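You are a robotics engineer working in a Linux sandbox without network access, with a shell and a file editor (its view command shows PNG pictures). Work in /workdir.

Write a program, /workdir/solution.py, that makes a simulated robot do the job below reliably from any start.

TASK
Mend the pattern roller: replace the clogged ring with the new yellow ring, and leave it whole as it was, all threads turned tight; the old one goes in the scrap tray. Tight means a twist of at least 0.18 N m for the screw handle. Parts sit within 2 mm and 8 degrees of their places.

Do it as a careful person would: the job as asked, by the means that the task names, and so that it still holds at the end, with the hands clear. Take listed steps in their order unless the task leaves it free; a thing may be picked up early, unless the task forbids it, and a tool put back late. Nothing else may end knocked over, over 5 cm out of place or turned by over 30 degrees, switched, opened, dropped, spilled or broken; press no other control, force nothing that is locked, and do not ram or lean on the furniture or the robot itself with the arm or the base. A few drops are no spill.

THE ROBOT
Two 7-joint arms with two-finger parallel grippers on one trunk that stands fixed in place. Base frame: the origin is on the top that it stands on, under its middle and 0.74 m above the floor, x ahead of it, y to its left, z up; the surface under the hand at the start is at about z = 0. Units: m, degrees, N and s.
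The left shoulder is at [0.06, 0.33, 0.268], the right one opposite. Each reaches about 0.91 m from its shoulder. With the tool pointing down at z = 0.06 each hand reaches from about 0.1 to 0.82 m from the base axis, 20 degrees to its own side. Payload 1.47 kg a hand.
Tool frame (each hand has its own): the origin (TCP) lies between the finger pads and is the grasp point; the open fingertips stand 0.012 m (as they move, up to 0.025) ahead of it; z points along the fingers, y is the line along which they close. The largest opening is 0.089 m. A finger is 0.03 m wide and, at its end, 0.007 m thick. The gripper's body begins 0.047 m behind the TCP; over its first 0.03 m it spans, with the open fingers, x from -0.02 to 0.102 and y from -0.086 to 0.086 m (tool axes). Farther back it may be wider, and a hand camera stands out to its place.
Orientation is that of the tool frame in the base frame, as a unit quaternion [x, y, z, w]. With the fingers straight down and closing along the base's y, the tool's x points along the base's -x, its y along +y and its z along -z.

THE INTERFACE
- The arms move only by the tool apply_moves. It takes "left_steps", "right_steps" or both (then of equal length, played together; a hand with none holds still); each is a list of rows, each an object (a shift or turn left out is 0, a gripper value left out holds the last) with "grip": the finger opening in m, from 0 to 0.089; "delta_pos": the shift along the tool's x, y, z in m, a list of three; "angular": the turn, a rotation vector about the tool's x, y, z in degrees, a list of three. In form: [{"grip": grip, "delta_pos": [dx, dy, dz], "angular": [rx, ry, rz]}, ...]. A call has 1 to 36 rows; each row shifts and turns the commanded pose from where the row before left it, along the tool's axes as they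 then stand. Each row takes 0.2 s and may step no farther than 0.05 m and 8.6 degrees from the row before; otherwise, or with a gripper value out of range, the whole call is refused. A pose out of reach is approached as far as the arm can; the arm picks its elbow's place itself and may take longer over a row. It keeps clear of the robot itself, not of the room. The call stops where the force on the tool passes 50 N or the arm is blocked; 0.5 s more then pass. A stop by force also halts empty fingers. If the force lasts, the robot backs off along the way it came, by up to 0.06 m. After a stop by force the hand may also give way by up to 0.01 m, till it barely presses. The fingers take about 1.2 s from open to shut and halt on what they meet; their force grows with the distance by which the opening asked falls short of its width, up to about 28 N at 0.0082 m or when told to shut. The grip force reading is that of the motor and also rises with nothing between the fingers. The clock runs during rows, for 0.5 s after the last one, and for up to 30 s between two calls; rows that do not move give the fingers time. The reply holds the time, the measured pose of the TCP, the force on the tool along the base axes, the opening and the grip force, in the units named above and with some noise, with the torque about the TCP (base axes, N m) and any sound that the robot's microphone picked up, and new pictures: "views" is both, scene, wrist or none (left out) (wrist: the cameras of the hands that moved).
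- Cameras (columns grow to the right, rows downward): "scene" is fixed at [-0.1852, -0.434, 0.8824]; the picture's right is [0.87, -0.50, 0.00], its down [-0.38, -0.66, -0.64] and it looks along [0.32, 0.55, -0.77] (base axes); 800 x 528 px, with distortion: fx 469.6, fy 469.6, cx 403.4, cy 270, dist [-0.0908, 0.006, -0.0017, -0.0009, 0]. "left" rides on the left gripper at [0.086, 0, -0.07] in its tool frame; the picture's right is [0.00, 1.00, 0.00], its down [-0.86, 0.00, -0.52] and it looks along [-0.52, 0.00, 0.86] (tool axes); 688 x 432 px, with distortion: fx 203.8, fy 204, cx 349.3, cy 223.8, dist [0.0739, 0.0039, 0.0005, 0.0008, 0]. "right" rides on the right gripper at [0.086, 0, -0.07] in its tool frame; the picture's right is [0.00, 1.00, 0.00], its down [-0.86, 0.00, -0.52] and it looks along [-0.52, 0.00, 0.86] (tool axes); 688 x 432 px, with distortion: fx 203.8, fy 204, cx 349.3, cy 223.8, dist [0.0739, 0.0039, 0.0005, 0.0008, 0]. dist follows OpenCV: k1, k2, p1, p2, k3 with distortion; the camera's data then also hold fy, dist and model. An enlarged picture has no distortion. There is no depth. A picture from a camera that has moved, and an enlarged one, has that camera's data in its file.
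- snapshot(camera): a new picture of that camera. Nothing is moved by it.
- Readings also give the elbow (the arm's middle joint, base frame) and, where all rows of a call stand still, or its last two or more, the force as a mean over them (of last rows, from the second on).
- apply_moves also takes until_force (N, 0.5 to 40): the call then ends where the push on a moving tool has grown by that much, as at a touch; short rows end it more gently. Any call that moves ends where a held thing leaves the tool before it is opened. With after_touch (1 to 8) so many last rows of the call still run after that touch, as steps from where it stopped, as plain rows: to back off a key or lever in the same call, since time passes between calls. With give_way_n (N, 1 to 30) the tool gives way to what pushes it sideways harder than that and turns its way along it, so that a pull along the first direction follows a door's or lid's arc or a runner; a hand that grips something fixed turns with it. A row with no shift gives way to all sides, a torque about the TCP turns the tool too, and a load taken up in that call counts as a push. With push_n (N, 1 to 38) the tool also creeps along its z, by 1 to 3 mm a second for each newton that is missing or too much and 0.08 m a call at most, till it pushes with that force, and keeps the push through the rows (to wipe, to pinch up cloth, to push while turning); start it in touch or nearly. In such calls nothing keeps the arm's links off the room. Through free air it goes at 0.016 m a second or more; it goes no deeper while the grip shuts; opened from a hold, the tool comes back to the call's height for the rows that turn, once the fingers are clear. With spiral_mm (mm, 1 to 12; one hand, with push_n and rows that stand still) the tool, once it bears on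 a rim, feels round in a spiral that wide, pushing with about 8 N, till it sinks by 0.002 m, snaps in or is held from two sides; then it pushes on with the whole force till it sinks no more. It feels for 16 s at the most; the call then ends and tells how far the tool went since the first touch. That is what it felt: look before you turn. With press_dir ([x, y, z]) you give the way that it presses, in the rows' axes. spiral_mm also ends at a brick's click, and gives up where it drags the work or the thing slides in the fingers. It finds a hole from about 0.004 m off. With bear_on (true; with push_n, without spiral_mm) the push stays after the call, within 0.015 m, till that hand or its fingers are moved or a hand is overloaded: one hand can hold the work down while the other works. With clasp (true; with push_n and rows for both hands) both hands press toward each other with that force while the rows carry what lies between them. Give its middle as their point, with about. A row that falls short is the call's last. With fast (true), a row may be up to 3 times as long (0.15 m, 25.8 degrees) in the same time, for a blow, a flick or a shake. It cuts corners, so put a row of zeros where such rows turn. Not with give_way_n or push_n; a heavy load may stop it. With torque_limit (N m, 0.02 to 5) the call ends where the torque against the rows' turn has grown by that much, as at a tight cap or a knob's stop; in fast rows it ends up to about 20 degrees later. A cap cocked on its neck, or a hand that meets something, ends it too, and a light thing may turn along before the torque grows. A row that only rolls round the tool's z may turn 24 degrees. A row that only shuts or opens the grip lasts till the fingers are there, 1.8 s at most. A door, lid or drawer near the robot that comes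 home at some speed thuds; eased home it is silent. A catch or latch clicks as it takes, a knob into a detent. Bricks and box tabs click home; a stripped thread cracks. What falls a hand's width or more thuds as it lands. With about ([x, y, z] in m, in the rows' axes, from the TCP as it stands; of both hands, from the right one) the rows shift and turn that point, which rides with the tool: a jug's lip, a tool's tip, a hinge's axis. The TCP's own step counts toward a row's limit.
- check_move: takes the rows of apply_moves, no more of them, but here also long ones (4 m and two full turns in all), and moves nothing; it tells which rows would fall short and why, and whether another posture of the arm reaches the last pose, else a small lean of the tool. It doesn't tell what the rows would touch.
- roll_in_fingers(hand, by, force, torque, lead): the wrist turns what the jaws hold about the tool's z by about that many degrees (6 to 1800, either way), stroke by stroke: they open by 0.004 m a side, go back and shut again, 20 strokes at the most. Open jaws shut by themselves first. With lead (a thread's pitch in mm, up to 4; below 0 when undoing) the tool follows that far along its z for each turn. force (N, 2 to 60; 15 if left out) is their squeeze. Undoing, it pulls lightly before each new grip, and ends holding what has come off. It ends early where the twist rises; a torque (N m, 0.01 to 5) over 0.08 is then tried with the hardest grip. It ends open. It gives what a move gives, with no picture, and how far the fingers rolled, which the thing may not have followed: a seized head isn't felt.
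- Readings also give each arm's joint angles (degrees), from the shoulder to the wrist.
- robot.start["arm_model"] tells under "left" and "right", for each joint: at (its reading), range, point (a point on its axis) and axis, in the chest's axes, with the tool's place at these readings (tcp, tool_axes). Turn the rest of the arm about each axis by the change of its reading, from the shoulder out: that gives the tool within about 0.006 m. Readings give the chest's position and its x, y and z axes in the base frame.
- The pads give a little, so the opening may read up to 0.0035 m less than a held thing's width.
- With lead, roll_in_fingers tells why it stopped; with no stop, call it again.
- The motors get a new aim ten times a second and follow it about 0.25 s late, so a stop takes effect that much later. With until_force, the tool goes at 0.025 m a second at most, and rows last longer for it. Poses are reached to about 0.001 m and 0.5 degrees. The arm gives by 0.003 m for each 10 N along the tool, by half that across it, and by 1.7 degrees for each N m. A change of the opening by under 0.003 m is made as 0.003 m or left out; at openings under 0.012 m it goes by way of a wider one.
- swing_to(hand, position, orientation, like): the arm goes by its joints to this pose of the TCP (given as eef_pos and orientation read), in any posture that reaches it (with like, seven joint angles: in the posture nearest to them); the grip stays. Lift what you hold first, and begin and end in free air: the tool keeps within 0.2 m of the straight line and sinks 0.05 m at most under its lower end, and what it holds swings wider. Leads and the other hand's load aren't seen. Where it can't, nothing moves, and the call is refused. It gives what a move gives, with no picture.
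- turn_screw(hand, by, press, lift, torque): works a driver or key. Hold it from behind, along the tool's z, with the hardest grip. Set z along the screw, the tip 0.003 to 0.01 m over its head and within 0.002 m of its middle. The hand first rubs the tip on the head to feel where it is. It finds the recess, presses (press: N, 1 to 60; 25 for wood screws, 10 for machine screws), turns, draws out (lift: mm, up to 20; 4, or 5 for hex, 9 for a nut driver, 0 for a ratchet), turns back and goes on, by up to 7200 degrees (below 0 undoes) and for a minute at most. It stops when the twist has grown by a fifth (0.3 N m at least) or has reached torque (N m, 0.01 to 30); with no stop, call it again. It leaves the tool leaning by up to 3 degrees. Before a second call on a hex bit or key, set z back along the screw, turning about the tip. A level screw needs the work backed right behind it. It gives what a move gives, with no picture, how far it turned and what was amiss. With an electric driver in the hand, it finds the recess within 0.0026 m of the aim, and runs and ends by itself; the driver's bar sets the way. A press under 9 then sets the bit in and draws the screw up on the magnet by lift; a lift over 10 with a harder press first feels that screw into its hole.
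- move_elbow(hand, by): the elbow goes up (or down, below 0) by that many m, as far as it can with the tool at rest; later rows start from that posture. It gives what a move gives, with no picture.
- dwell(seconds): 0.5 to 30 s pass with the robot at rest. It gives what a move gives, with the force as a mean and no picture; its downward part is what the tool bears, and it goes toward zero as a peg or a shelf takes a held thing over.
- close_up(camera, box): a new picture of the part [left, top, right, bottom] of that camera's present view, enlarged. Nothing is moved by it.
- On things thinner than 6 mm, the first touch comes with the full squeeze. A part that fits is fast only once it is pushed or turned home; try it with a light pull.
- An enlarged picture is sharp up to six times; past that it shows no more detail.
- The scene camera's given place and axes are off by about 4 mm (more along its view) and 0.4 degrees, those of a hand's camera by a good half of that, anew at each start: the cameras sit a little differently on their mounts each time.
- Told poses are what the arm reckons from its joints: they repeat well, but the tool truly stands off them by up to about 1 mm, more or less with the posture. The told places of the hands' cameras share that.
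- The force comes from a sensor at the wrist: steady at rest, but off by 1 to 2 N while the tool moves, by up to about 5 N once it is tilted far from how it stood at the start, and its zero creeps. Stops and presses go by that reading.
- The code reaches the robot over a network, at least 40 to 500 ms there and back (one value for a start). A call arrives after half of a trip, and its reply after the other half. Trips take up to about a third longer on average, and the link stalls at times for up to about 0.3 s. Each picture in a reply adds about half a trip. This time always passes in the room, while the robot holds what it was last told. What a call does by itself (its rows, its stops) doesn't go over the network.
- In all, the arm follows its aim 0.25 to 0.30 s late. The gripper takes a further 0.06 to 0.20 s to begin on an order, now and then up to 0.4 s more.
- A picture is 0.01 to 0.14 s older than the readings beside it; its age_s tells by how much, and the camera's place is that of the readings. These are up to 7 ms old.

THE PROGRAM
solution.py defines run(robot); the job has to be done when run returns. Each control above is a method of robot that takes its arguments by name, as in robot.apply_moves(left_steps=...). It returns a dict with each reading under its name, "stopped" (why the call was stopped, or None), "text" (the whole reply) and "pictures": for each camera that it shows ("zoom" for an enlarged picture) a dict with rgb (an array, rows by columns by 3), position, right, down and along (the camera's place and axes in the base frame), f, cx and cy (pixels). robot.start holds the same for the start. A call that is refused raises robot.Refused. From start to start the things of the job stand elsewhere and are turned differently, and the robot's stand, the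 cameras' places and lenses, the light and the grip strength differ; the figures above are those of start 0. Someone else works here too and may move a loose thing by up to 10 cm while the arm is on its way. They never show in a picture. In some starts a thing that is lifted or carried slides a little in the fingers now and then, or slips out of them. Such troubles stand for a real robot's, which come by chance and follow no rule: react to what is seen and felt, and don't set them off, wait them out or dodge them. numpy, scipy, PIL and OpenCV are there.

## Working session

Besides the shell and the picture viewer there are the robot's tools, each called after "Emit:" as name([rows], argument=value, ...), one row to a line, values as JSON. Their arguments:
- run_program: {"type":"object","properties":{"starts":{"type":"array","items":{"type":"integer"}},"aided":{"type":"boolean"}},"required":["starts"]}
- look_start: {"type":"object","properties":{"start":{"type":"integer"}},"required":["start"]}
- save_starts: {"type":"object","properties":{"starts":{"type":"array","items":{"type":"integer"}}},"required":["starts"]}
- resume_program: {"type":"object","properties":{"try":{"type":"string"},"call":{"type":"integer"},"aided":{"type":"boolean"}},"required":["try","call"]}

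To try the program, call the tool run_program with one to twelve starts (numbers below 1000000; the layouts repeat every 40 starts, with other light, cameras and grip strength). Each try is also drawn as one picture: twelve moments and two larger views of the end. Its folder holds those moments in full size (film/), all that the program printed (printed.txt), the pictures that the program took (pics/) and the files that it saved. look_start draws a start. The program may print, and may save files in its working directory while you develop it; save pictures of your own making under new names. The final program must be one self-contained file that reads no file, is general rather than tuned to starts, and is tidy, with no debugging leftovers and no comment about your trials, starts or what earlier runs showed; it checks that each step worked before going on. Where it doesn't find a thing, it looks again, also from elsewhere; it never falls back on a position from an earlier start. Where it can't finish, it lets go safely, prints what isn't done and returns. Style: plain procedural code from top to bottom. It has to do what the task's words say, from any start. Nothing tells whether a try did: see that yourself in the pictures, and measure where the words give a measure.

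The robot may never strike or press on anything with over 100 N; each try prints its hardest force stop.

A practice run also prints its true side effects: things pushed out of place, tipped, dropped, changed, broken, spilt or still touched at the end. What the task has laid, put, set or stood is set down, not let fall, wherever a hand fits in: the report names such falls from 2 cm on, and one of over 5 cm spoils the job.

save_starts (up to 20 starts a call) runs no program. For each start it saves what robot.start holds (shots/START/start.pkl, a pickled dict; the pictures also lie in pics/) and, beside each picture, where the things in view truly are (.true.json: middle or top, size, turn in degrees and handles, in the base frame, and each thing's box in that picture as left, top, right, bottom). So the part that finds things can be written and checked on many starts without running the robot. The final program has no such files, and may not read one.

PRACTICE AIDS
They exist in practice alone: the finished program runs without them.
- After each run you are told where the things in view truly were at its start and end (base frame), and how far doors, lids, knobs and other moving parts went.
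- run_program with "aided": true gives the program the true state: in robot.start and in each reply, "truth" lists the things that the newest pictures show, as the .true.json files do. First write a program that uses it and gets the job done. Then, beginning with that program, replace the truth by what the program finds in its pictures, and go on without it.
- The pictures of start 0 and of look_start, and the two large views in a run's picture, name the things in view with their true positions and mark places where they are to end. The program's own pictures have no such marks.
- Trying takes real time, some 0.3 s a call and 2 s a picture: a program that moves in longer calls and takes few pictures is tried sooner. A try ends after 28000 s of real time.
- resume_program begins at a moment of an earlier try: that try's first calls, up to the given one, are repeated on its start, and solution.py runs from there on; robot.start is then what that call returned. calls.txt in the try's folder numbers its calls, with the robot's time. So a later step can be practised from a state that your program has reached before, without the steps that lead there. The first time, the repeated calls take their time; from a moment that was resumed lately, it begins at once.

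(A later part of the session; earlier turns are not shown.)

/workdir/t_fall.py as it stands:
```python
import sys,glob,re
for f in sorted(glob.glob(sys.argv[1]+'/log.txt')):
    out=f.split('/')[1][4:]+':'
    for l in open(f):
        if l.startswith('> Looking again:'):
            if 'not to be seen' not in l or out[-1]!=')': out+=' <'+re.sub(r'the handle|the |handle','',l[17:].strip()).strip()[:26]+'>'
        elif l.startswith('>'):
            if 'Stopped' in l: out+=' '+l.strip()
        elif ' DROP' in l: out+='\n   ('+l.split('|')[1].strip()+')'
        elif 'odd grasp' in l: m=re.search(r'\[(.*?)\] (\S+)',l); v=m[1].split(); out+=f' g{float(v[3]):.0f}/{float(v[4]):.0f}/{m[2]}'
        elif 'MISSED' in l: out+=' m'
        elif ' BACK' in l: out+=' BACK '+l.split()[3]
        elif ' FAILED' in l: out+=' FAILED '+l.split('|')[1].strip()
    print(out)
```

Emit:
run_program(starts=[20,3,10,5,16,29], aided=true)

```text
start 20: the program ran to its end; ended at 970 s after 497 calls; force stops 0; side effects: pr handle is still touched; pr handle was dropped, not set down; picture: runs/027_start20/film.png
truly, at the start (base frame, m): green ring middle [0.18, 0.09, 0.071], turned -90.0 degrees; yellow ring middle [0.293, 0.048, 0.009], turned 39.0 degrees; blue ring middle [0.18, 0.09, 0.125], turned -90.0 degrees; red ring middle [0.18, 0.09, 0.152], turned -90.0 degrees; screw handle middle [0.18, 0.09, 0.188], turned -90.0 degrees; clogged ring middle [0.18, 0.09, 0.098], turned -90.0 degrees; scrap top [0.196, -0.134, 0.004], turned 54.0 degrees; pattern roller leaflet middle [0.464, 0.079, 0.133], turned -96.0 degrees; scrap tray middle [0.196, -0.134, 0.011], turned 54.0 degrees; roller spindle middle [0.18, 0.09, 0.091], turned -90.0 degrees
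truly, at the end (base frame, m): green ring middle [0.18, 0.09, 0.071], turned -93.0 degrees; yellow ring middle [0.293, 0.048, 0.009], turned 39.0 degrees; blue ring middle [0.18, 0.09, 0.125], turned -93.0 degrees; red ring middle [0.18, 0.09, 0.152], turned -92.0 degrees; screw handle middle [0.18, 0.089, 0.219], turned 45.0 degrees; clogged ring middle [0.18, 0.09, 0.098], turned -93.0 degrees; scrap top [0.196, -0.139, 0.004], turned 53.0 degrees; roller spindle middle [0.18, 0.09, 0.091], turned -90.0 degrees; pattern roller leaflet middle [0.466, 0.08, 0.133], turned -96.0 degrees; scrap tray middle [0.196, -0.139, 0.011], turned 53.0 degrees; jumbo hangtag middle [0.175, 0.87, 0.017], turned -90.0 degrees; oblong tile middle [0.2, 0.72, 0.006], turned -55.0 degrees; arched tile middle [0.2, 0.65, 0.006], turned -110.0 degrees; triangular tile middle [0.202, 0.581, 0.006], turned -70.0 degrees

start 3: the program ran to its end; ended at 753 s after 342 calls; force stops 0; side effects: none; picture: runs/027_start3/film.png
truly, at the start (base frame, m): green ring middle [0.08, 0.09, 0.071], turned -90.0 degrees; yellow ring middle [0.149, -0.03, 0.009], turned -127.0 degrees; blue ring middle [0.08, 0.09, 0.125], turned -90.0 degrees; red ring middle [0.08, 0.09, 0.152], turned -90.0 degrees; screw handle middle [0.08, 0.09, 0.188], turned -90.0 degrees; clogged ring middle [0.08, 0.09, 0.098], turned -90.0 degrees; scrap top [0.081, -0.144, 0.004], turned 99.0 degrees; pattern roller leaflet middle [0.321, 0.026, 0.133], turned -83.0 degrees
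truly, at the end (base frame, m): green ring middle [0.08, 0.09, 0.071], turned -89.0 degrees; yellow ring middle [0.149, -0.03, 0.009], turned -127.0 degrees; blue ring middle [0.08, 0.09, 0.125], turned -89.0 degrees; red ring middle [0.08, 0.09, 0.152], turned -89.0 degrees; screw handle middle [0.124, 0.267, 0.027], turned -179.0 degrees; clogged ring middle [0.08, 0.09, 0.098], turned -89.0 degrees; scrap top [0.081, -0.144, 0.004], turned 99.0 degrees; pattern roller leaflet middle [0.321, 0.026, 0.133], turned -83.0 degrees; back cover middle [0.08, -0.8, 0.045], turned -90.0 degrees; journal leaflet middle [0.389, -0.8, 0.133], turned -90.0 degrees; yellow page middle [0.12, -0.665, 0.018], turned -90.0 degrees; roller spindle middle [0.08, 0.09, 0.091], turned -89.0 degrees; blue page middle [0.12, -0.575, 0.018], turned -90.0 degrees; spacer strip middle [-0.045, -0.675, 0.017], turned -90.0 degrees

start 10: the program ran to its end; ended at 1331 s after 845 calls; force stops 0; side effects: pr core was pushed out of place; pr handle was dropped, not set down; picture: runs/027_start10/film.png
truly, at the start (base frame, m): yellow ring middle [0.184, -0.015, 0.009], turned 117.0 degrees; spacer middle [0.08, 0.09, 0.111], turned -90.0 degrees; blue ring middle [0.08, 0.09, 0.125], turned -90.0 degrees; spacer middle [0.08, 0.09, 0.138], turned -90.0 degrees; red ring middle [0.08, 0.09, 0.152], turned -90.0 degrees; screw handle middle [0.08, 0.09, 0.188], turned -90.0 degrees; clogged ring middle [0.08, 0.09, 0.098], turned -90.0 degrees; scrap top [0.136, -0.119, 0.004], turned 180.0 degrees; pattern roller leaflet middle [0.378, 0.077, 0.133], turned -89.0 degrees
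truly, at the end (base frame, m): green ring middle [0.074, 0.083, 0.097], turned -91.0 degrees; yellow ring middle [0.184, -0.015, 0.009], turned 117.0 degrees; spacer middle [0.071, 0.078, 0.137], turned -91.0 degrees; blue ring middle [0.07, 0.076, 0.15], turned -91.0 degrees; spacer middle [0.069, 0.075, 0.164], turned -91.0 degrees; red ring middle [0.067, 0.073, 0.177], turned -91.0 degrees; screw handle middle [0.064, 0.067, 0.22], turned -160.0 degrees; clogged ring middle [0.072, 0.079, 0.124], turned -91.0 degrees; scrap top [0.136, -0.119, 0.004], turned 180.0 degrees; pattern roller leaflet middle [0.379, 0.077, 0.133], turned -89.0 degrees; back cover middle [0.08, -0.8, 0.045], turned -90.0 degrees; journal leaflet middle [0.389, -0.8, 0.133], turned -90.0 degrees; yellow page middle [0.12, -0.665, 0.018], turned -90.0 degrees; blue page middle [0.12, -0.575, 0.018], turned -90.0 degrees; spacer strip middle [-0.045, -0.675, 0.017], turned -90.0 degrees

start 5: the program ran to its end; ended at 1084 s after 806 calls; force stops 0; side effects: pr handle is still touched; pr handle was dropped, not set down; picture: runs/027_start5/film.png
truly, at the start (base frame, m): green ring middle [0.07, -0.14, 0.071], turned 90.0 degrees; yellow ring middle [0.15, -0.034, 0.009], turned -21.0 degrees; blue ring middle [0.07, -0.14, 0.125], turned 90.0 degrees; red ring middle [0.07, -0.14, 0.152], turned 90.0 degrees; screw handle middle [0.07, -0.14, 0.188], turned 90.0 degrees; clogged ring middle [0.07, -0.14, 0.098], turned 90.0 degrees; scrap top [0.12, 0.16, 0.004], turned 90.0 degrees
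truly, at the end (base frame, m): green ring middle [0.07, -0.14, 0.071], turned 88.0 degrees; yellow ring middle [0.15, -0.034, 0.009], turned -21.0 degrees; blue ring middle [0.07, -0.14, 0.125], turned 88.0 degrees; red ring middle [0.07, -0.139, 0.152], turned 83.0 degrees; screw handle middle [0.07, -0.138, 0.216], turned 159.0 degrees; clogged ring middle [0.07, -0.14, 0.098], turned 88.0 degrees; scrap top [0.12, 0.16, 0.004], turned 90.0 degrees; roller spindle middle [0.07, -0.14, 0.091], turned 90.0 degrees; pattern roller leaflet middle [-0.226, -0.017, 0.133], turned 97.0 degrees; scrap tray middle [0.12, 0.16, 0.011], turned 90.0 degrees; round tile middle [0.13, -0.77, 0.006], turned 90.0 degrees; square tile middle [0.13, -0.7, 0.006], turned 115.0 degrees; oblong tile middle [0.05, -0.77, 0.006], turned 125.0 degrees; jumbo hangtag middle [0.075, -0.92, 0.017], turned 90.0 degrees; arched tile middle [0.05, -0.7, 0.006], turned 70.0 degrees; oval tile middle [0.13, -0.63, 0.006], turned 60.0 degrees

start 16: the program ran to its end; ended at 906 s after 422 calls; force stops 0; side effects: none; picture: runs/027_start16/film.png
truly, at the start (base frame, m): green ring middle [0.13, 0.14, 0.071], turned -90.0 degrees; yellow ring middle [0.162, 0.0, 0.009], turned 121.0 degrees; blue ring middle [0.13, 0.14, 0.125], turned -90.0 degrees; red ring middle [0.13, 0.14, 0.152], turned -90.0 degrees; screw handle middle [0.13, 0.14, 0.188], turned -90.0 degrees; clogged ring middle [0.13, 0.14, 0.098], turned -90.0 degrees; scrap top [0.08, -0.16, 0.004], turned -90.0 degrees; pattern roller leaflet middle [0.37, 0.068, 0.133], turned -96.0 degrees
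truly, at the end (base frame, m): green ring middle [0.13, 0.14, 0.071], turned -89.0 degrees; yellow ring middle [0.162, 0.0, 0.009], turned 121.0 degrees; blue ring middle [0.13, 0.14, 0.125], turned -89.0 degrees; red ring middle [0.13, 0.14, 0.152], turned -89.0 degrees; screw handle middle [0.198, 0.131, 0.027], turned 78.0 degrees; clogged ring middle [0.13, 0.14, 0.098], turned -89.0 degrees; scrap top [0.08, -0.16, 0.004], turned -90.0 degrees; pattern roller leaflet middle [0.37, 0.068, 0.133], turned -96.0 degrees; roller spindle middle [0.13, 0.14, 0.091], turned -92.0 degrees; back cover middle [0.13, -0.75, 0.045], turned -90.0 degrees; yellow page middle [0.17, -0.615, 0.018], turned -90.0 degrees; journal leaflet middle [0.439, -0.75, 0.133], turned -90.0 degrees; spacer strip middle [0.005, -0.625, 0.017], turned -90.0 degrees

start 29: the program ran to its end; ended at 538 s after 321 calls; force stops 0; side effects: none; picture: runs/027_start29/film.png
truly, at the start (base frame, m): green ring middle [0.13, 0.04, 0.071], turned -90.0 degrees; yellow ring middle [0.233, -0.01, 0.009], turned -53.0 degrees; blue ring middle [0.13, 0.04, 0.125], turned -90.0 degrees; red ring middle [0.13, 0.04, 0.152], turned -90.0 degrees; screw handle middle [0.13, 0.04, 0.188], turned -90.0 degrees; clogged ring middle [0.13, 0.04, 0.098], turned -90.0 degrees; scrap top [0.153, -0.172, 0.004], turned 46.0 degrees; pattern roller leaflet middle [0.405, 0.111, 0.133], turned -85.0 degrees; roller spindle middle [0.13, 0.04, 0.091], turned -90.0 degrees
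truly, at the end (base frame, m): green ring middle [0.13, 0.04, 0.071], turned -88.0 degrees; spacer middle [0.13, 0.04, 0.084], turned -88.0 degrees; yellow ring middle [0.233, -0.01, 0.009], turned -53.0 degrees; spacer middle [0.13, 0.04, 0.111], turned -88.0 degrees; blue ring middle [0.13, 0.04, 0.125], turned -88.0 degrees; red ring middle [0.13, 0.04, 0.152], turned -88.0 degrees; screw handle middle [0.132, 0.105, 0.019], turned -110.0 degrees; clogged ring middle [0.13, 0.04, 0.098], turned -88.0 degrees; scrap top [0.153, -0.172, 0.004], turned 46.0 degrees; roller spindle middle [0.13, 0.04, 0.091], turned -88.0 degrees; pattern roller leaflet middle [0.405, 0.111, 0.133], turned -85.0 degrees; scrap tray middle [0.153, -0.172, 0.011], turned 46.0 degrees; jumbo hangtag middle [0.125, 0.82, 0.017], turned -90.0 degrees; oblong tile middle [0.15, 0.67, 0.006], turned -55.0 degrees; round tile middle [0.07, 0.67, 0.006], turned -90.0 degrees; triangular tile middle [0.152, 0.531, 0.006], turned -70.0 degrees
```

```bash
cd /workdir && python t_fall.py 'runs/027_*'
```

```text
start10:
   ([0.18, 0.036, 0.016] y-46.0 t94) g117/40/None <has to be laid where it ca> g2/0/95 <arm did not get through (N> <it found no way there; not> <sits askew in fingers> g30/0/-95 BACK 295
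   ([0.08, 0.09, 0.195] y-59.0 t0) BACK 52
   ([0.159, 0.102, 0.027] y50.0 t0) BACK 78
   ([0.24, 0.032, 0.015] y-163.0 t97) g106/0/97 <it found no way there; not> <arm did not get through (N> <it found no way there; not> BACK 106
   ([0.108, 0.099, 0.221] y-160.0 t9) <neither hand can get at> <is not to be seen> <neither hand can get at> <neither hand can get at> <neither hand can get at> <neither hand can get at> FAILED [0.064, 0.067, 0.22] y-160.0 t9
start16:
   ([0.218, 0.098, 0.027] y60.0 t0) m BACK 107
   ([0.198, 0.131, 0.027] y78.0 t0) <neither hand can get at> <neither hand can get at> <neither hand can get at> <neither hand can get at> <neither hand can get at> <neither hand can get at> <neither hand can get at> FAILED [0.198, 0.131, 0.027] y78.0 t0
start20:
   ([0.296, -0.121, 0.015] y-151.0 t97) g120/0/-97 BACK 109
   ([0.223, -0.042, 0.015] y-91.0 t97) g90/0/-97 BACK 108
   ([0.177, -0.147, 0.019] y-156.0 t97) g24/0/-97 BACK 109
   ([0.327, 0.175, 0.015] y-83.0 t97) g187/0/-97 BACK 104
   ([0.345, 0.35, 0.015] y163.0 t97) g73/40/-97 BACK 109
start29:
   ([0.132, 0.105, 0.019] y-110.0 t107) g69/-20/97 <is no longer where it was> g70/-20/97 <is no longer where it was> g70/-20/97 <is no longer where it was> g69/-20/97 <is no longer where it was> g70/-20/97 <is no longer where it was> g69/-20/97 <is no longer where it was> g70/-20/97 <is no longer where it was> FAILED [0.132, 0.105, 0.019] y-110.0 t107
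start3:
   ([0.123, 0.267, 0.027] y-179.0 t0) <neither hand can get at> <neither hand can get at> <neither hand can get at> <neither hand can get at> <neither hand can get at> <neither hand can get at> <neither hand can get at> FAILED [0.124, 0.267, 0.027] y-179.0 t0
start5:
   ([0.172, -0.124, 0.015] y-153.0 t97) g27/0/-97 m m BACK 145
   ([0.117, -0.07, 0.015] y64.0 t97) g-116/60/None <has to be laid where it ca> g-1/0/97 BACK 187
   ([0.219, -0.309, 0.016] y-101.0 t95) g-100/60/None <has to be laid where it ca> g-0/0/95 <arm did not get through (N> <it found no way there; not> <there is no free spot for> <there is no free spot for> <it found no way there; not> <there is no free spot for> FAILED [0.07, -0.138, 0.216] y159.0 t1
```

```bash
cd /workdir; ls; wc -l src/*.py; cat build.sh; cat fall.sh
```

```text
__pycache__
build.sh
dev.py
drop.sh
fall.sh
lib0.py
mont.py
pics
runs
shots
solution.py
src
src_v17
src_v20
start0
t1.py
t2.py
t3.py
t4.py
t5.py
t6.py
t_clog.py
t_col.py
t_data.py
t_dim.py
t_fall.py
t_fit.py
t_h.py
t_hm.py
t_hm2.py
t_lay.py
t_load.py
t_rad.py
t_rad2.py
t_rad3.py
t_rm.py
t_spots.py
t_sur.py
t_tw.py
v
   63 src/a_head.py
  116 src/b_fit.py
  146 src/c_find.py
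  266 src/d_motion.py
  760 src/e_job.py
   17 src/stub_survey.py
   17 src/x_collect.py
   19 src/x_drop.py
   37 src/x_fall.py
   17 src/x_probe.py
   44 src/z_dbg.py
 1502 total
#!/bin/sh
cd /workdir
if [ "$1" = final ]; then cat src/a_head.py src/b_fit.py src/c_find.py src/d_motion.py src/e_job.py | grep -v '#DBG' > solution.py
else cat src/a_head.py src/b_fit.py src/c_find.py src/d_motion.py src/e_job.py src/z_dbg.py > solution.py; fi
python -m py_compile solution.py && wc -l solution.py
#!/bin/sh
cd /workdir; ./build.sh >/dev/null; sed "s/SEED/$1/; s/COUNT/$2/" src/x_fall.py >> solution.py; python -m py_compile solution.py && echo ok
```

```bash
cd /workdir; cat src/a_head.py src/b_fit.py
```

```text
"""Mend the pattern roller: strip the spindle down to the clogged ring, scrap that ring,
thread on the yellow one, rebuild the stack and screw the handle tight.

A pose is [x, y, z, yaw, tilt]: yaw is the bearing of the camera's side of the hand, and
tilt raises that side from the fingers-down attitude. A part's place is the middle of its foot;
a loose part's is the point of the table under it, and a fallen handle's yaw is the bearing of its top.
"""
import itertools

import cv2
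import numpy as np
from scipy import ndimage
from scipy.spatial.transform import Rotation

UP = np.array([0.0, 0.0, 1.0])
SIDES = {'left': -1, 'right': 1}

# The parts: form, colour, outer radius, height, width in the jaws, height of the foot on the spindle.
PARTS = {
    'handle': dict(form='handle', colour='wood', radius=0.018, height=0.054, width=0.024, seat=0.161),
    'red ring': dict(form='ring', colour='red', radius=0.024, height=0.018, width=0.048, seat=0.143),
    'upper spacer': dict(form='spacer', colour='white', radius=0.016, height=0.009, width=0.032, seat=0.134),
    'blue ring': dict(form='ring', colour='blue', radius=0.024, height=0.018, width=0.048, seat=0.116),
    'lower spacer': dict(form='spacer', colour='white', radius=0.016, height=0.009, width=0.032, seat=0.107),
    'clogged ring': dict(form='ring', colour='grey', radius=0.024, height=0.018, width=0.048, seat=0.089),
    'yellow ring': dict(form='ring', colour='yellow', radius=0.024, height=0.018, width=0.048, seat=0.089),
}
# How a loose part rests: its roll about its own axis and that axis's lean. A fallen handle lies on a flat or on a chamfer.
UPRIGHT = (0, 0)
FALLEN = [(0, 97), (45, 95)]
SPINDLE_TOP = 0.174
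PITCH = 0.00125
THREAD_LENGTH = 0.007   # how far above its seat the loose handle rests
TIGHT = 0.31            # N m: the 0.18 asked for, with a margin for the sensor
PALM = 0.047            # from the TCP back to the gripper's body
CLEAR = 0.3             # the share of a form's edges that a picture must show
DEEP_TILT = 40          # keeps the palm off the spindle's tip at the lowest ring
TILTS = (0, DEEP_TILT, -20, 20, 60)
LEAFLET_LEAN = np.radians(30)

# The part of the table that is searched, as a grid of points.
CELL = 0.002
GRID = np.stack(np.meshgrid(np.arange(-0.08, 0.46, CELL), np.arange(-0.48, 0.48, CELL), 0.0, indexing='ij'), -1)[:, :, 0]


class Trouble(Exception):
    """A step that could not be made to work."""


def turned(axis, degrees):
    return Rotation.from_rotvec(np.asarray(axis, float) * np.radians(degrees)).as_matrix()


def bearing(degrees):
    return np.array([np.cos(np.radians(degrees)), np.sin(np.radians(degrees)), 0.0])


def attitude(yaw, tilt):
    """The tool's axes as columns."""
    c, s = np.cos(np.radians(tilt)), np.sin(np.radians(tilt))
    x, z = c * bearing(yaw) + s * UP, s * bearing(yaw) - c * UP
    return np.column_stack([x, np.cross(z, x), z])


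# ---------------------------------------------------------------- fitting shapes to pictures

def project(view, points):
    """Pixels of points of the base frame, with the lens's distortion."""
    d = np.asarray(points, float) - view['position']
    depth = np.maximum(d @ view['along'], 1e-3)
    x, y = np.clip(d @ view['right'] / depth, -4, 4), np.clip(d @ view['down'] / depth, -4, 4)
    k1, k2, p1, p2 = view.get('dist', np.zeros(5))[:4]
    r2 = x * x + y * y
    gain = 1 + k1 * r2 + k2 * r2 * r2
    u = x * gain + 2 * p1 * x * y + p2 * (r2 + 2 * x * x)
    v = y * gain + 2 * p2 * x * y + p1 * (r2 + 2 * y * y)
    return np.stack([view['cx'] + view['f'] * u, view['cy'] + view.get('fy', view['f']) * v], -1)


def sample(image, pixels):
    """The image's values at pixels (an array ending in an axis of two); zero outside."""
    flat = pixels.reshape(-1, 2).astype(np.float32)
    padded = np.pad(flat, ((0, -len(flat) % 1024), (0, 0))).reshape(-1, 1024, 2)
    values = cv2.remap(image, padded, None, cv2.INTER_LINEAR)
    return values.reshape(-1, *image.shape[2:])[:len(flat)].reshape(pixels.shape[:-1] + image.shape[2:])


def thin_edges(view):
    """One-pixel edges as doubled-angle vectors, of nearly one length for faint and strong ones."""
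    if 'edges' not in view:
        image = cv2.GaussianBlur(np.log(view['rgb'].astype(np.float32) + 12), (0, 0), 1.3)
        gx, gy = (cv2.Sobel(image, cv2.CV_32F, *d, scale=1 / 8) for d in ((1, 0), (0, 1)))
        a, b = (gx * gx - gy * gy).sum(-1), 2 * (gx * gy).sum(-1)
        size, angle = np.hypot(a, b) ** 0.5, np.arctan2(b, a) / 2
        grid = np.dstack(np.meshgrid(np.arange(size.shape[1]), np.arange(size.shape[0])))
        step = np.dstack([np.cos(angle), np.sin(angle)])
        ridge = (size >= sample(size, grid + step)) & (size > sample(size, grid - step))
        floor = max(3 * np.median(size), 0.012)
        weight = ridge * size ** 2 / (size ** 2 + floor ** 2)
        view['edges'] = np.dstack([weight * np.cos(2 * angle), weight * np.sin(2 * angle)]).astype(np.float32)
    return view['edges']


def circle(radius, z, count):
    a = np.arange(count) * 2 * np.pi / count
    return np.column_stack([radius * np.cos(a), radius * np.sin(a), np.full(count, z), -np.sin(a), np.cos(a), 0 * a])


def segment(start, end, count):
    start, end = np.array(start, float), np.array(end, float)
    along = (end - start) / np.linalg.norm(end - start)
    return np.column_stack([start + np.outer((np.arange(count) + 0.5) / count, end - start), np.tile(along, (count, 1))])


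def outline(form):
    """Points (from the foot's middle) and directions of a form's sharp edges."""
    if form == 'ring':
        return np.vstack([circle(0.0224, 0.0175, 72), circle(0.0055, 0.0175, 36)])
    if form == 'spacer':
        return np.vstack([circle(0.0159, 0.009, 64), circle(0.0055, 0.009, 32)])
    edges = [circle(0.0174, 0.006, 72), circle(0.0179, 0.0003, 72)]
    if form == 'roller':
        edges.append(circle(0.024, -0.0015, 72))
    for quarter in range(4):
        a, b, c = (turned(UP, 90 * quarter) @ p for p in ([0.0117, -0.008, 0], [0.0117, 0.008, 0], [0.008, 0.0117, 0]))
        for z in (0.0061, 0.0536):
            edges += [segment(a + z * UP, b + z * UP, 10), segment(b + z * UP, c + z * UP, 3)]
        edges += [segment(p + 0.006 * UP, p + 0.053 * UP, 12) for p in (a, b)]
    return np.vstack(edges)


def in_sight(form, points, eye):
    """Which points of a form its own body does not hide from the eye (both in the form's frame)."""
    if form in ('ring', 'spacer'):
        return np.ones(len(points), bool)
    rays = (eye - points) / np.linalg.norm(eye - points, axis=1, keepdims=True)
    x, y, z = np.moveaxis(points[:, None] + rays[:, None] * np.arange(0.001, 0.07, 0.001)[:, None], -1, 0)
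    shaft = (np.maximum(abs(x), abs(y)) < 0.0114) & (abs(x) + abs(y) < 0.0192) & (z > 0) & (z < 0.053)
    collar = (np.hypot(x, y) < 0.0172) & (z > 0) & (z < 0.0056)
    return ~(shaft | collar).any(1)


def agreement(view, field, form, feet, axes):
    """For each foot, the share of the form's visible edges that the picture shows."""
    edges = outline(form)
    edges = edges[in_sight(form, edges[:, :3], (view['position'] - feet.mean(0)) @ axes)]
    points = feet[:, None] + edges[:, :3] @ axes.T
    pixels = project(view, points)
    du, dv = np.moveaxis(project(view, points + 0.0005 * edges[:, 3:] @ axes.T) - pixels, -1, 0)
    found = sample(field, pixels)
    match = (found[..., 0] * (dv * dv - du * du) - found[..., 1] * 2 * du * dv) / (du * du + dv * dv + 1e-9)
    return np.clip(match, -0.2, 1).mean(1)


def fit(view, form, foot, axes, shifts, pivot=UP, swing=0.0):
    """The best pose of a form near the given one: shifted by up to each vector of shifts, and
    turned about pivot through its middle by up to swing degrees. Gives (score, foot, axes)."""
    shifts = np.array(shifts, float)
    reach = np.linalg.norm(shifts, axis=1)
    middle = UP * outline(form)[:, 2].max() / 2
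    scale = view['f'] / ((foot - view['position']) @ view['along'])
    leads = [(0.0, np.asarray(foot, float), axes)]
    for blur, keep in ((0.001, 4), (0.0005, 2), (0.00025, 1), (0.0001, 1)):
        sigma = max(blur * scale, 1.0)
        field = cv2.GaussianBlur(thin_edges(view), (0, 0), sigma) * sigma * 2.5
        step, turn = 1.3 * blur, 3000 * blur
        grid = np.array(list(itertools.product(*(np.arange(-np.ceil(r / step), r / step + 1) for r in reach))))
        grid = grid * step @ (shifts / np.linalg.norm(shifts, axis=1, keepdims=True))
        trials = []
        for _, foot, axes in leads:
            for angle in np.arange(-np.ceil(swing / turn), swing / turn + 0.999) * turn:
                new = turned(pivot, angle) @ axes
                feet = foot + (axes - new) @ middle + grid
                scores = agreement(view, field, form, feet, new)
                trials += [(scores[i], feet[i], new) for i in np.argsort(-scores)[:keep]]
        leads = sorted(trials, key=lambda trial: -trial[0])[:keep]
        reach, swing = np.minimum(reach, 1.2 * step), min(swing, 1.2 * turn)
    return leads[0]
```

```bash
cd /workdir; cat src/c_find.py
```

```text
# ---------------------------------------------------------------- finding things from above

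def tints(view):
    """Each pixel's red and blue against its green, and its brightness, all as logs."""
    if 'tints' not in view:
        r, g, b = np.moveaxis(np.log(cv2.GaussianBlur(view['rgb'].astype(np.float32), (0, 0), 0.7) + 8), -1, 0)
        view['tints'] = np.dstack([r - g, b - g, (r + g + b) / 3])
    return view['tints']


def table_tint(views):
    """The tint of the table, which fills most of the space between the arms."""
    middle = GRID[(abs(GRID[..., 0] - 0.14) < 0.08) & (abs(GRID[..., 1]) < 0.25)]
    return np.median(np.vstack([sample(tints(view), project(view, middle)) for view in views]), axis=0)


def paint(view, colour):
    """How much each pixel shows this colour, from 0 to 1."""
    a, b, light = np.moveaxis(tints(view) - view['table'], -1, 0)
    margins = {'red': [a - 0.45, b + 0.45], 'blue': [-a - 0.25, b - 0.2], 'green': [-a - 0.17, -b - 0.22],
               'yellow': [-b - 0.5, 0.4 - a, a + 0.12], 'wood': [a - 0.11, 0.5 - a, -b - 0.04, b + 0.55, light + 1.5],
               'grey': [(-light - 0.45) / 2, 0.14 - abs(a), b - 0.02, 0.3 - b], 'white': [2 * (b - 0.05), 0.15 - abs(a), light + 0.5],
               'table': [0.12 - abs(a), 0.16 - abs(b), light + 1.0]}
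    return np.clip(0.5 + np.min(margins[colour], axis=0) / 0.1, 0, 1).astype(np.float32)


def plan(view, image, z):
    """An image of the view laid out on the grid, at this height."""
    return sample(image, project(view, GRID + z * UP))


def patch_mean(image, patch):
    return cv2.filter2D(image, -1, (patch / patch.sum()).astype(np.float32), borderType=cv2.BORDER_CONSTANT)


def offsets(reach):
    """The x and y of the grid's cells round a middle one."""
    steps = np.arange(-round(reach / CELL), round(reach / CELL) + 1) * CELL
    return np.meshgrid(steps, steps, indexing='ij')


def band_mean(image, inner, outer):
    radius = np.hypot(*offsets(outer))
    return patch_mean(image, (radius >= inner) & (radius <= outer))


def agreed(scores):
    """What the best two of the views give."""
    return np.sort(scores, axis=0)[-2:].mean(0)


def peak(score):
    cell = np.unravel_index(np.argmax(score), score.shape)
    return float(score[cell]), GRID[cell].copy()


def facing_side(view, colour, z, radius):
    """For each cell, how much an upright round thing there shows this colour on its near side."""
    toward = (view['position'] - GRID) * [1, 1, 0]
    toward *= radius / np.maximum(np.linalg.norm(toward, axis=-1, keepdims=True), 1e-6)
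    image = paint(view, colour)
    return np.mean([sample(image, project(view, GRID + toward @ turned(UP, angle) + z * UP)) for angle in (-65, -30, 0, 30, 65)], axis=0)


def find_roller(views):
    """The axis of the stack of green, blue and red rings under a wooden handle, or None."""
    levels = (('green', 0.069, 0.023), ('blue', 0.123, 0.023), ('red', 0.152, 0.023), ('wood', 0.178, 0.011), ('wood', 0.207, 0.011))
    shown = np.mean([[facing_side(view, *level) for level in levels] for view in views], axis=0)
    score, axis = peak(band_mean(np.prod(shown + 0.05, axis=0) ** 0.2, 0, 0.005))
    return axis if score > 0.35 else None


def find_tray(views):
    """The x, y and yaw of the red scrap tray, or None."""
    red = np.median([plan(view, paint(view, 'red'), 0.021) for view in views], axis=0).astype(np.float32)
    x, y = offsets(0.09)
    trials = []
    for yaw in range(0, 180, 4):
        c, s, _ = bearing(yaw)
        beyond = np.maximum(abs(c * x + s * y) - 0.06, abs(c * y - s * x) - 0.05)
        score, middle = peak(patch_mean(red, beyond < 0) - patch_mean(red, (beyond > 0) & (beyond < 0.012)))
        trials.append((score, *middle[:2], yaw))
    return max(trials)[1:] if max(trials)[0] > 0.6 else None


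def likeness(view, name, fallen):
    """For each cell of the grid, how much it looks as if the part stood there, or lay there on its side."""
    part = PARTS[name]
    image = paint(view, part['colour'])
    if fallen:
        level = plan(view, image, part['radius'] + 0.004)
        return band_mean(level, 0, 0.008) - 2 * band_mean(level, 0.038, 0.05)
    if part['form'] == 'handle':
        levels = [plan(view, image, z) for z in (0.012, 0.032, 0.052)]
        return np.mean([band_mean(level, 0, 0.01) - band_mean(level, 0.02, 0.03) for level in levels], axis=0)
    top = plan(view, image, part['height'])
    face = band_mean(top, 0.008, part['radius'] - 0.003)
    return face - band_mean(top, part['radius'] + 0.004, part['radius'] + 0.014)


def rays(view, pixels):
    lens = np.array([[view['f'], 0, view['cx']], [0, view['fy'], view['cy']], [0, 0, 1]])
    x, y = cv2.undistortPoints(np.array(pixels, float)[:, None], lens, np.array(view['dist'], float))[:, 0].T
    out = np.outer(x, view['right']) + np.outer(y, view['down']) + view['along']
    return out / np.linalg.norm(out, axis=1, keepdims=True)


def point_cloud(views):
    """The places of marks that two neighbouring views both show."""
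    sift = cv2.SIFT_create(contrastThreshold=0.015)
    marks = [sift.detectAndCompute(cv2.cvtColor(view['rgb'], cv2.COLOR_RGB2GRAY), None) for view in views]
    cloud = []
    for one, other, (keys, codes), (other_keys, other_codes) in zip(views, views[1:], marks, marks[1:]):
        pairs = [best for best, second in cv2.BFMatcher().knnMatch(codes, other_codes, k=2) if best.distance < 0.8 * second.distance]
        a = rays(one, [keys[pair.queryIdx].pt for pair in pairs])
        b = rays(other, [other_keys[pair.trainIdx].pt for pair in pairs])
        baseline, normal = other['position'] - one['position'], np.cross(a, b)
        size = np.maximum(np.linalg.norm(normal, axis=1), 1e-6)
        distance = (np.cross(baseline, b) * normal).sum(1) / size ** 2
        good = (abs(normal @ baseline) / size < 0.003) & (distance > 0.1) & (distance < 0.9)
        cloud.append(one['position'] + (a * distance[:, None])[good])
    return np.vstack(cloud)


def find_leaflets(views):
    """The leaning leaflets, each as the x, y and yaw of its foot's middle and half of its width."""
    points = point_cloud(views)
    points = points[(points[:, 2] > 0.025) & (points[:, 2] < 0.28)]
    leaflets = []
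    while len(points):
        trials = []
        for yaw in range(-45, 46):
            depth, side = points @ bearing(yaw) - points[:, 2] * np.tan(LEAFLET_LEAN), points @ bearing(yaw + 90)
            together = (abs(depth - depth[:, None]) < 0.007) & (abs(side - side[:, None]) < 0.23)
            on = together[together.sum(1).argmax()]
            trials.append((on.sum() - depth[on].std(), yaw, depth, side, on))
        _, yaw, depth, side, on = max(trials, key=lambda trial: trial[0])
        if on.sum() < 15:
            break
        low, high = np.percentile(side[on], [1, 99])
        foot = np.median(depth[on]) * bearing(yaw) + (low + high) / 2 * bearing(yaw + 90)
        if np.ptp(points[on, 2]) > 0.07 and high - low > 0.08:
            leaflets.append((*foot[:2], yaw, (high - low) / 2 + np.clip(0.41 - (high - low), 0.02, 0.06)))
        points = points[~on & ((abs(depth - np.median(depth[on])) > 0.03) | (abs(side - (low + high) / 2) > 0.24))]
    return leaflets
```

```bash
cd /workdir; cat src/d_motion.py
```

```text
# ---------------------------------------------------------------- moving a hand

def call(job, control, **arguments):
    """Uses one of the robot's controls and keeps its readings."""
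    reply = getattr(job['robot'], control)(**arguments)
    job['read'].update(reply)
    return reply


def reading(job, name):
    return np.array(job['read'][job['hand'] + '_' + name])


def tool(job):
    """The measured TCP and the tool's axes."""
    return reading(job, 'eef_pos'), Rotation.from_quat(reading(job, 'orientation')).as_matrix()


def here(job):
    return job['pose'][job['hand']].copy()


def raised(pose, by):
    return pose + [0, 0, by, 0, 0]


def resync(job):
    """Takes the measured pose as the one that the next rows start from."""
    position, axes = job['aim'][job['hand']] = tool(job)
    yaw = here(job)[3]
    yaw += (np.degrees(np.arctan2(axes[1, 1], axes[0, 1])) + 90 - yaw + 180) % 360 - 180
    job['pose'][job['hand']] = np.array([*position, yaw, np.degrees(np.arctan2(axes[2, 0], -axes[2, 2]))])


def between(start, way, step, turn):
    """The way's poses, filled in so that none is over step or turn from the last."""
    poses = []
    for goal in way:
        change = goal - start
        count = int(max(1, np.ceil(np.linalg.norm(change[:3]) / step), np.ceil(np.linalg.norm(change[3:]) / turn)))
        poses += [start + change * (i + 1) / count for i in range(count)]
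        start = goal
    return poses


def rows_through(job, poses):
    position, axes = job['aim'][job['hand']]
    rows = []
    for pose in poses:
        new = attitude(*pose[3:])
        rows.append({'delta_pos': (axes.T @ (pose[:3] - position)).tolist(),
                     'angular': Rotation.from_matrix(axes.T @ new).as_rotvec(degrees=True).tolist()})
        position, axes = pose[:3], new
    return rows


def move(job, way, step=0.035, turn=7.5, rest=0, **options):
    """Goes through the way's poses, then rests so many rows. Gives why it stopped early, or None."""
    poses = between(here(job), way, step, turn) + [way[-1]] * rest
    for first in range(0, len(poses), 36):
        batch = poses[first:first + 36]
        reply = call(job, 'apply_moves', **{job['hand'] + '_steps': rows_through(job, batch)}, **options)
        if reply['stopped'] or 'push_n' in options:
            resync(job)
            return reply['stopped']
        job['pose'][job['hand']] = np.array(batch[-1], float)
        job['aim'][job['hand']] = batch[-1][:3].copy(), attitude(*batch[-1][3:])
    return None


def miss(job, pose):
    """How far the tool stands from a pose: metres and degrees."""
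    position, axes = tool(job)
    return np.linalg.norm(position - pose[:3]), np.degrees(Rotation.from_matrix(axes.T @ attitude(*pose[3:])).magnitude())


def settle(job, pose):
    """Brings the tool, in free air and already near, exactly to a pose."""
    move(job, [pose], step=0.015, rest=2)
    for _ in range(3):
        distance, angle = miss(job, pose)
        if distance < 0.0004 and angle < 0.35:
            return
        resync(job)
        move(job, [pose], step=0.015, turn=4, rest=2)


def set_jaws(job, opening):
    """Gives the width at which the fingers come to rest."""
    call(job, 'apply_moves', **{job['hand'] + '_steps': [{'grip': opening}, {}, {}]})
    return float(reading(job, 'width'))


def rest_load(job):
    """The force and torque on the tool at rest."""
    move(job, [here(job)], rest=2)
    return reading(job, 'mean force'), reading(job, 'ft_torque')


def fingertip(opening):
    """How far the fingertips stand ahead of the TCP: they swing on 55 mm links."""
    return np.sqrt(0.055 ** 2 - (opening / 2 - 0.0089) ** 2) - 0.0299


def grasp_pose(name, foot, yaw, tilt):
    """The pose at which the fingers hold an upright part; tilted ones hold it near their lowest corner."""
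    part = PARTS[name]
    above_foot = {'handle': 0.017, 'ring': 0.003, 'spacer': 0.0018}[part['form']]
    c, s = np.cos(np.radians(tilt)), np.sin(np.radians(tilt))
    ahead = fingertip(part['width'])
    back = ahead * s - np.sign(tilt) * (0.015 * c - 0.0003 * (50 - abs(tilt)))
    return np.array([*(foot - back * bearing(yaw) + (above_foot + ahead * c + 0.015 * abs(s)) * UP), yaw, tilt])


# ---------------------------------------------------------------- keeping clear of the room

def hand_balls(opening):
    """The hand and wrist as balls (x, y, z, radius) in the tool frame."""
    half, ahead = opening / 2, fingertip(opening)
    balls = [(0.086, 0, -0.074, 0.026), (0.06, 0, -0.115, 0.018), (0, 0, -0.12, 0.048), (0, 0, -0.17, 0.048),
             (0, 0, -0.25, 0.115)]
    for side in (-1, 1):
        balls += [(x, side * (half + 0.004), ahead - z, 0.004) for x in (-0.011, 0, 0.011) for z in (0.004, 0.012, 0.02)]
        balls += [(x, side * (half + 0.007), ahead - z, 0.008) for x in (-0.008, 0.008) for z in (0.028, 0.04)]
        balls += [(0, side * (half + 0.022), ahead - 0.06, 0.02), (0, side * (half / 2 + 0.032), -0.068, 0.024),
                  (0.008, side * 0.02, -0.08, 0.035)]
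    return np.array(balls)


def placed(balls, poses):
    """The balls' middles in the base frame, for each pose."""
    return np.array([pose[:3] + balls[:, :3] @ attitude(*pose[3:]).T for pose in poses])


def box_gap(points, box):
    """Distance from a block (x, y, yaw, half length, half width, height) that stands on the table."""
    x, y, yaw, half_length, half_width, height = box
    local = (points - [x, y, 0]) @ turned(UP, yaw)
    out = np.stack([abs(local[..., 0]) - half_length, abs(local[..., 1]) - half_width, local[..., 2] - height], -1)
    return np.linalg.norm(np.maximum(out, 0), axis=-1) + np.minimum(out.max(-1), 0)


def post_gap(points, foot, radius, height):
    """Distance from an upright cylinder."""
    out = np.stack([np.linalg.norm(points[..., :2] - foot[:2], axis=-1) - radius, points[..., 2] - height], -1)
    return np.linalg.norm(np.maximum(out, 0), axis=-1) + np.minimum(out.max(-1), 0)


def bulk(job, name):
    """The radius and height of the room that a loose part takes up."""
    radius, height = PARTS[name]['radius'] + 0.001, PARTS[name]['height']
    return (radius, height) if job['posture'][name] == UPRIGHT else (np.hypot(radius, height / 2), 2 * radius)


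def room_gap(job, points, ignore=()):
    """Each point's distance from the nearest thing that stands on the table."""
    gaps = [0.48 - points[..., 0], box_gap(points, (-0.02, 0, 0, 0.08, 0.035, 0.125)),
            post_gap(points, np.zeros(3), 0.048, 0.06)]
    gaps += [post_gap(points, np.array([0.06, y]), 0.065, 0.16) for y in (-0.33, 0.33)]
    for x, y, yaw, half_width in job['leaflets']:
        slope = (points - [x, y, 0]) @ (np.sin(LEAFLET_LEAN) * UP - np.cos(LEAFLET_LEAN) * bearing(yaw))
        middle = np.array([x, y, 0]) + 0.1 * bearing(yaw)
        gaps.append(np.maximum(slope, box_gap(points, (*middle[:2], yaw, 0.1, half_width, 0.267))) - 0.006)
    if job['tray'] is not None and 'tray' not in ignore:
        gaps.append(box_gap(points, (*job['tray'], 0.062, 0.052, 0.023)))
    if job['axis'] is not None and 'roller' not in ignore:
        top = max([SPINDLE_TOP] + [PARTS[name]['seat'] + PARTS[name]['height'] + 0.007 for name in job['stack']])
        gaps += [post_gap(points, job['axis'], 0.025, top), box_gap(points, (*job['axis'][:2], 0, 0.041, 0.056, 0.009)),
                 box_gap(points, (*job['axis'][:2], 0, 0.034, 0.034, 0.045))]
    for name, foot in job['loose'].items():
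        if name not in ignore:
            gaps.append(post_gap(points, foot, *bulk(job, name)))
    return np.min(gaps, axis=0)


def clearance(job, poses, opening, ignore=(), load=None):
    """The least gap between the room and the hand, with its load (name, foot in the tool frame)."""
    balls = hand_balls(opening)
    if load is not None:
        part = PARTS[load[0]]
        upward = attitude(*poses[-1][3:])[2]
        forward = np.cross([0, 1, 0], upward)
        rim = circle(part['radius'] - 0.003, 0.003, 10)[:, :3] @ np.array([forward, [0, 1, 0], upward]) + load[1]
        balls = np.vstack([balls, np.column_stack([rim, np.full(len(rim), 0.003)])])
    return (room_gap(job, placed(balls, poses), ignore) - balls[:, 3]).min()


def in_reach(job, way):
    rows = rows_through(job, between(here(job), way, 0.12, 30))
    return 'every row is in reach' in job['robot'].check_move(**{job['hand'] + '_steps': rows})['text']


def route(job, goal, then=(), ignore=()):
    """A low and clear way to a pose, from which the arm can go on through then; None if there is none."""
    start, opening = here(job), float(reading(job, 'width'))
    tries = 0
    for height in sorted({max(start[2], goal[2], z) for z in (0.11, 0.17, 0.23, 0.28, 0.33)}):
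        leave, arrive = raised(start, height - start[2]), raised(goal, height - goal[2])
        hub = np.array([0.21, -0.03 * job['side'], *(leave[2:] + arrive[2:]) / 2])
        for across in ([arrive], [hub, arrive]):
            if clearance(job, between(leave, [leave] + across, 0.012, 6), opening, ignore, job['held']) < 0.008:
                continue
            if in_reach(job, [leave, *across, goal, *then]):
                return [leave, *across, goal]
            tries += 1
            if tries == 3:
                return None
    return None


def check_hold(job):
    """Raises Trouble if the part that should be in the fingers is gone."""
    if job['held'] is None:
        return
    name = job['held'][0]
    if float(reading(job, 'width')) < 0.6 * min(PARTS[name]['width'], PARTS[name]['height']):
        job['held'] = None
        raise Trouble('the ' + name + ' slipped out of the fingers')


def follow(job, way):
    """Takes a planned way, and checks that the hand got to its end."""
    stopped = move(job, way, rest=2)
    check_hold(job)
    distance, angle = miss(job, way[-1])
    if stopped or distance > 0.006 or angle > 2.5:
        resync(job)
        raise Trouble('the arm did not get through (' + str(stopped) + ')')


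def joint_pose(job, angles):
    """The TCP and the tool's axes at these joint angles."""
    arm = job['robot'].start['arm_model'][job['hand']]
    position, axes = np.array(arm['tcp']), np.array(arm['tool_axes']).T
    for axis, point, change in reversed(list(zip(arm['axis'], arm['point'], np.subtract(angles, arm['at'])))):
        position, axes = point + turned(axis, change) @ (position - point), turned(axis, change) @ axes
    return position + job['read']['chest position'], axes


def swing(job, angles):
    position, axes = joint_pose(job, angles)
    call(job, 'swing_to', hand=job['hand'], position=position.tolist(),
         orientation=Rotation.from_matrix(axes).as_quat().tolist(), like=angles)
    resync(job)


def park(job):
    """Takes the arm out to its own side, with its shoulder's bulge turned away from the work."""
    start, side = here(job), job['side']
    way = [np.array([*xy, 0.42, yaw * side, 0]) for xy, yaw in (
        (start[:2], start[3] * side), ((0.36, min(start[1] * side, -0.25) * side), 150), ((0.2, -0.66 * side), 100))]
    move(job, way)
    swing(job, [-160, 0, 80, 90, 0, 90, -100])
    job['parked'].add(job['hand'])


def use_hand(job, hand):
    """Parks both arms, then brings this one over the table, always in the same posture."""
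    for job['hand'], job['side'] in sorted(SIDES.items(), key=lambda arm: arm[0] == hand):
        if job['hand'] not in job['parked']:
            park(job)
    swing(job, [-60, -20, -10, 105, 0, 95, -150])
    job['parked'].remove(hand)
    side = job['side']
    follow(job, [np.array([0.36, -0.33 * side, 0.42, 150 * side, 0]), np.array([0.3, -0.1 * side, 0.38, 180 * side, 0])])
```

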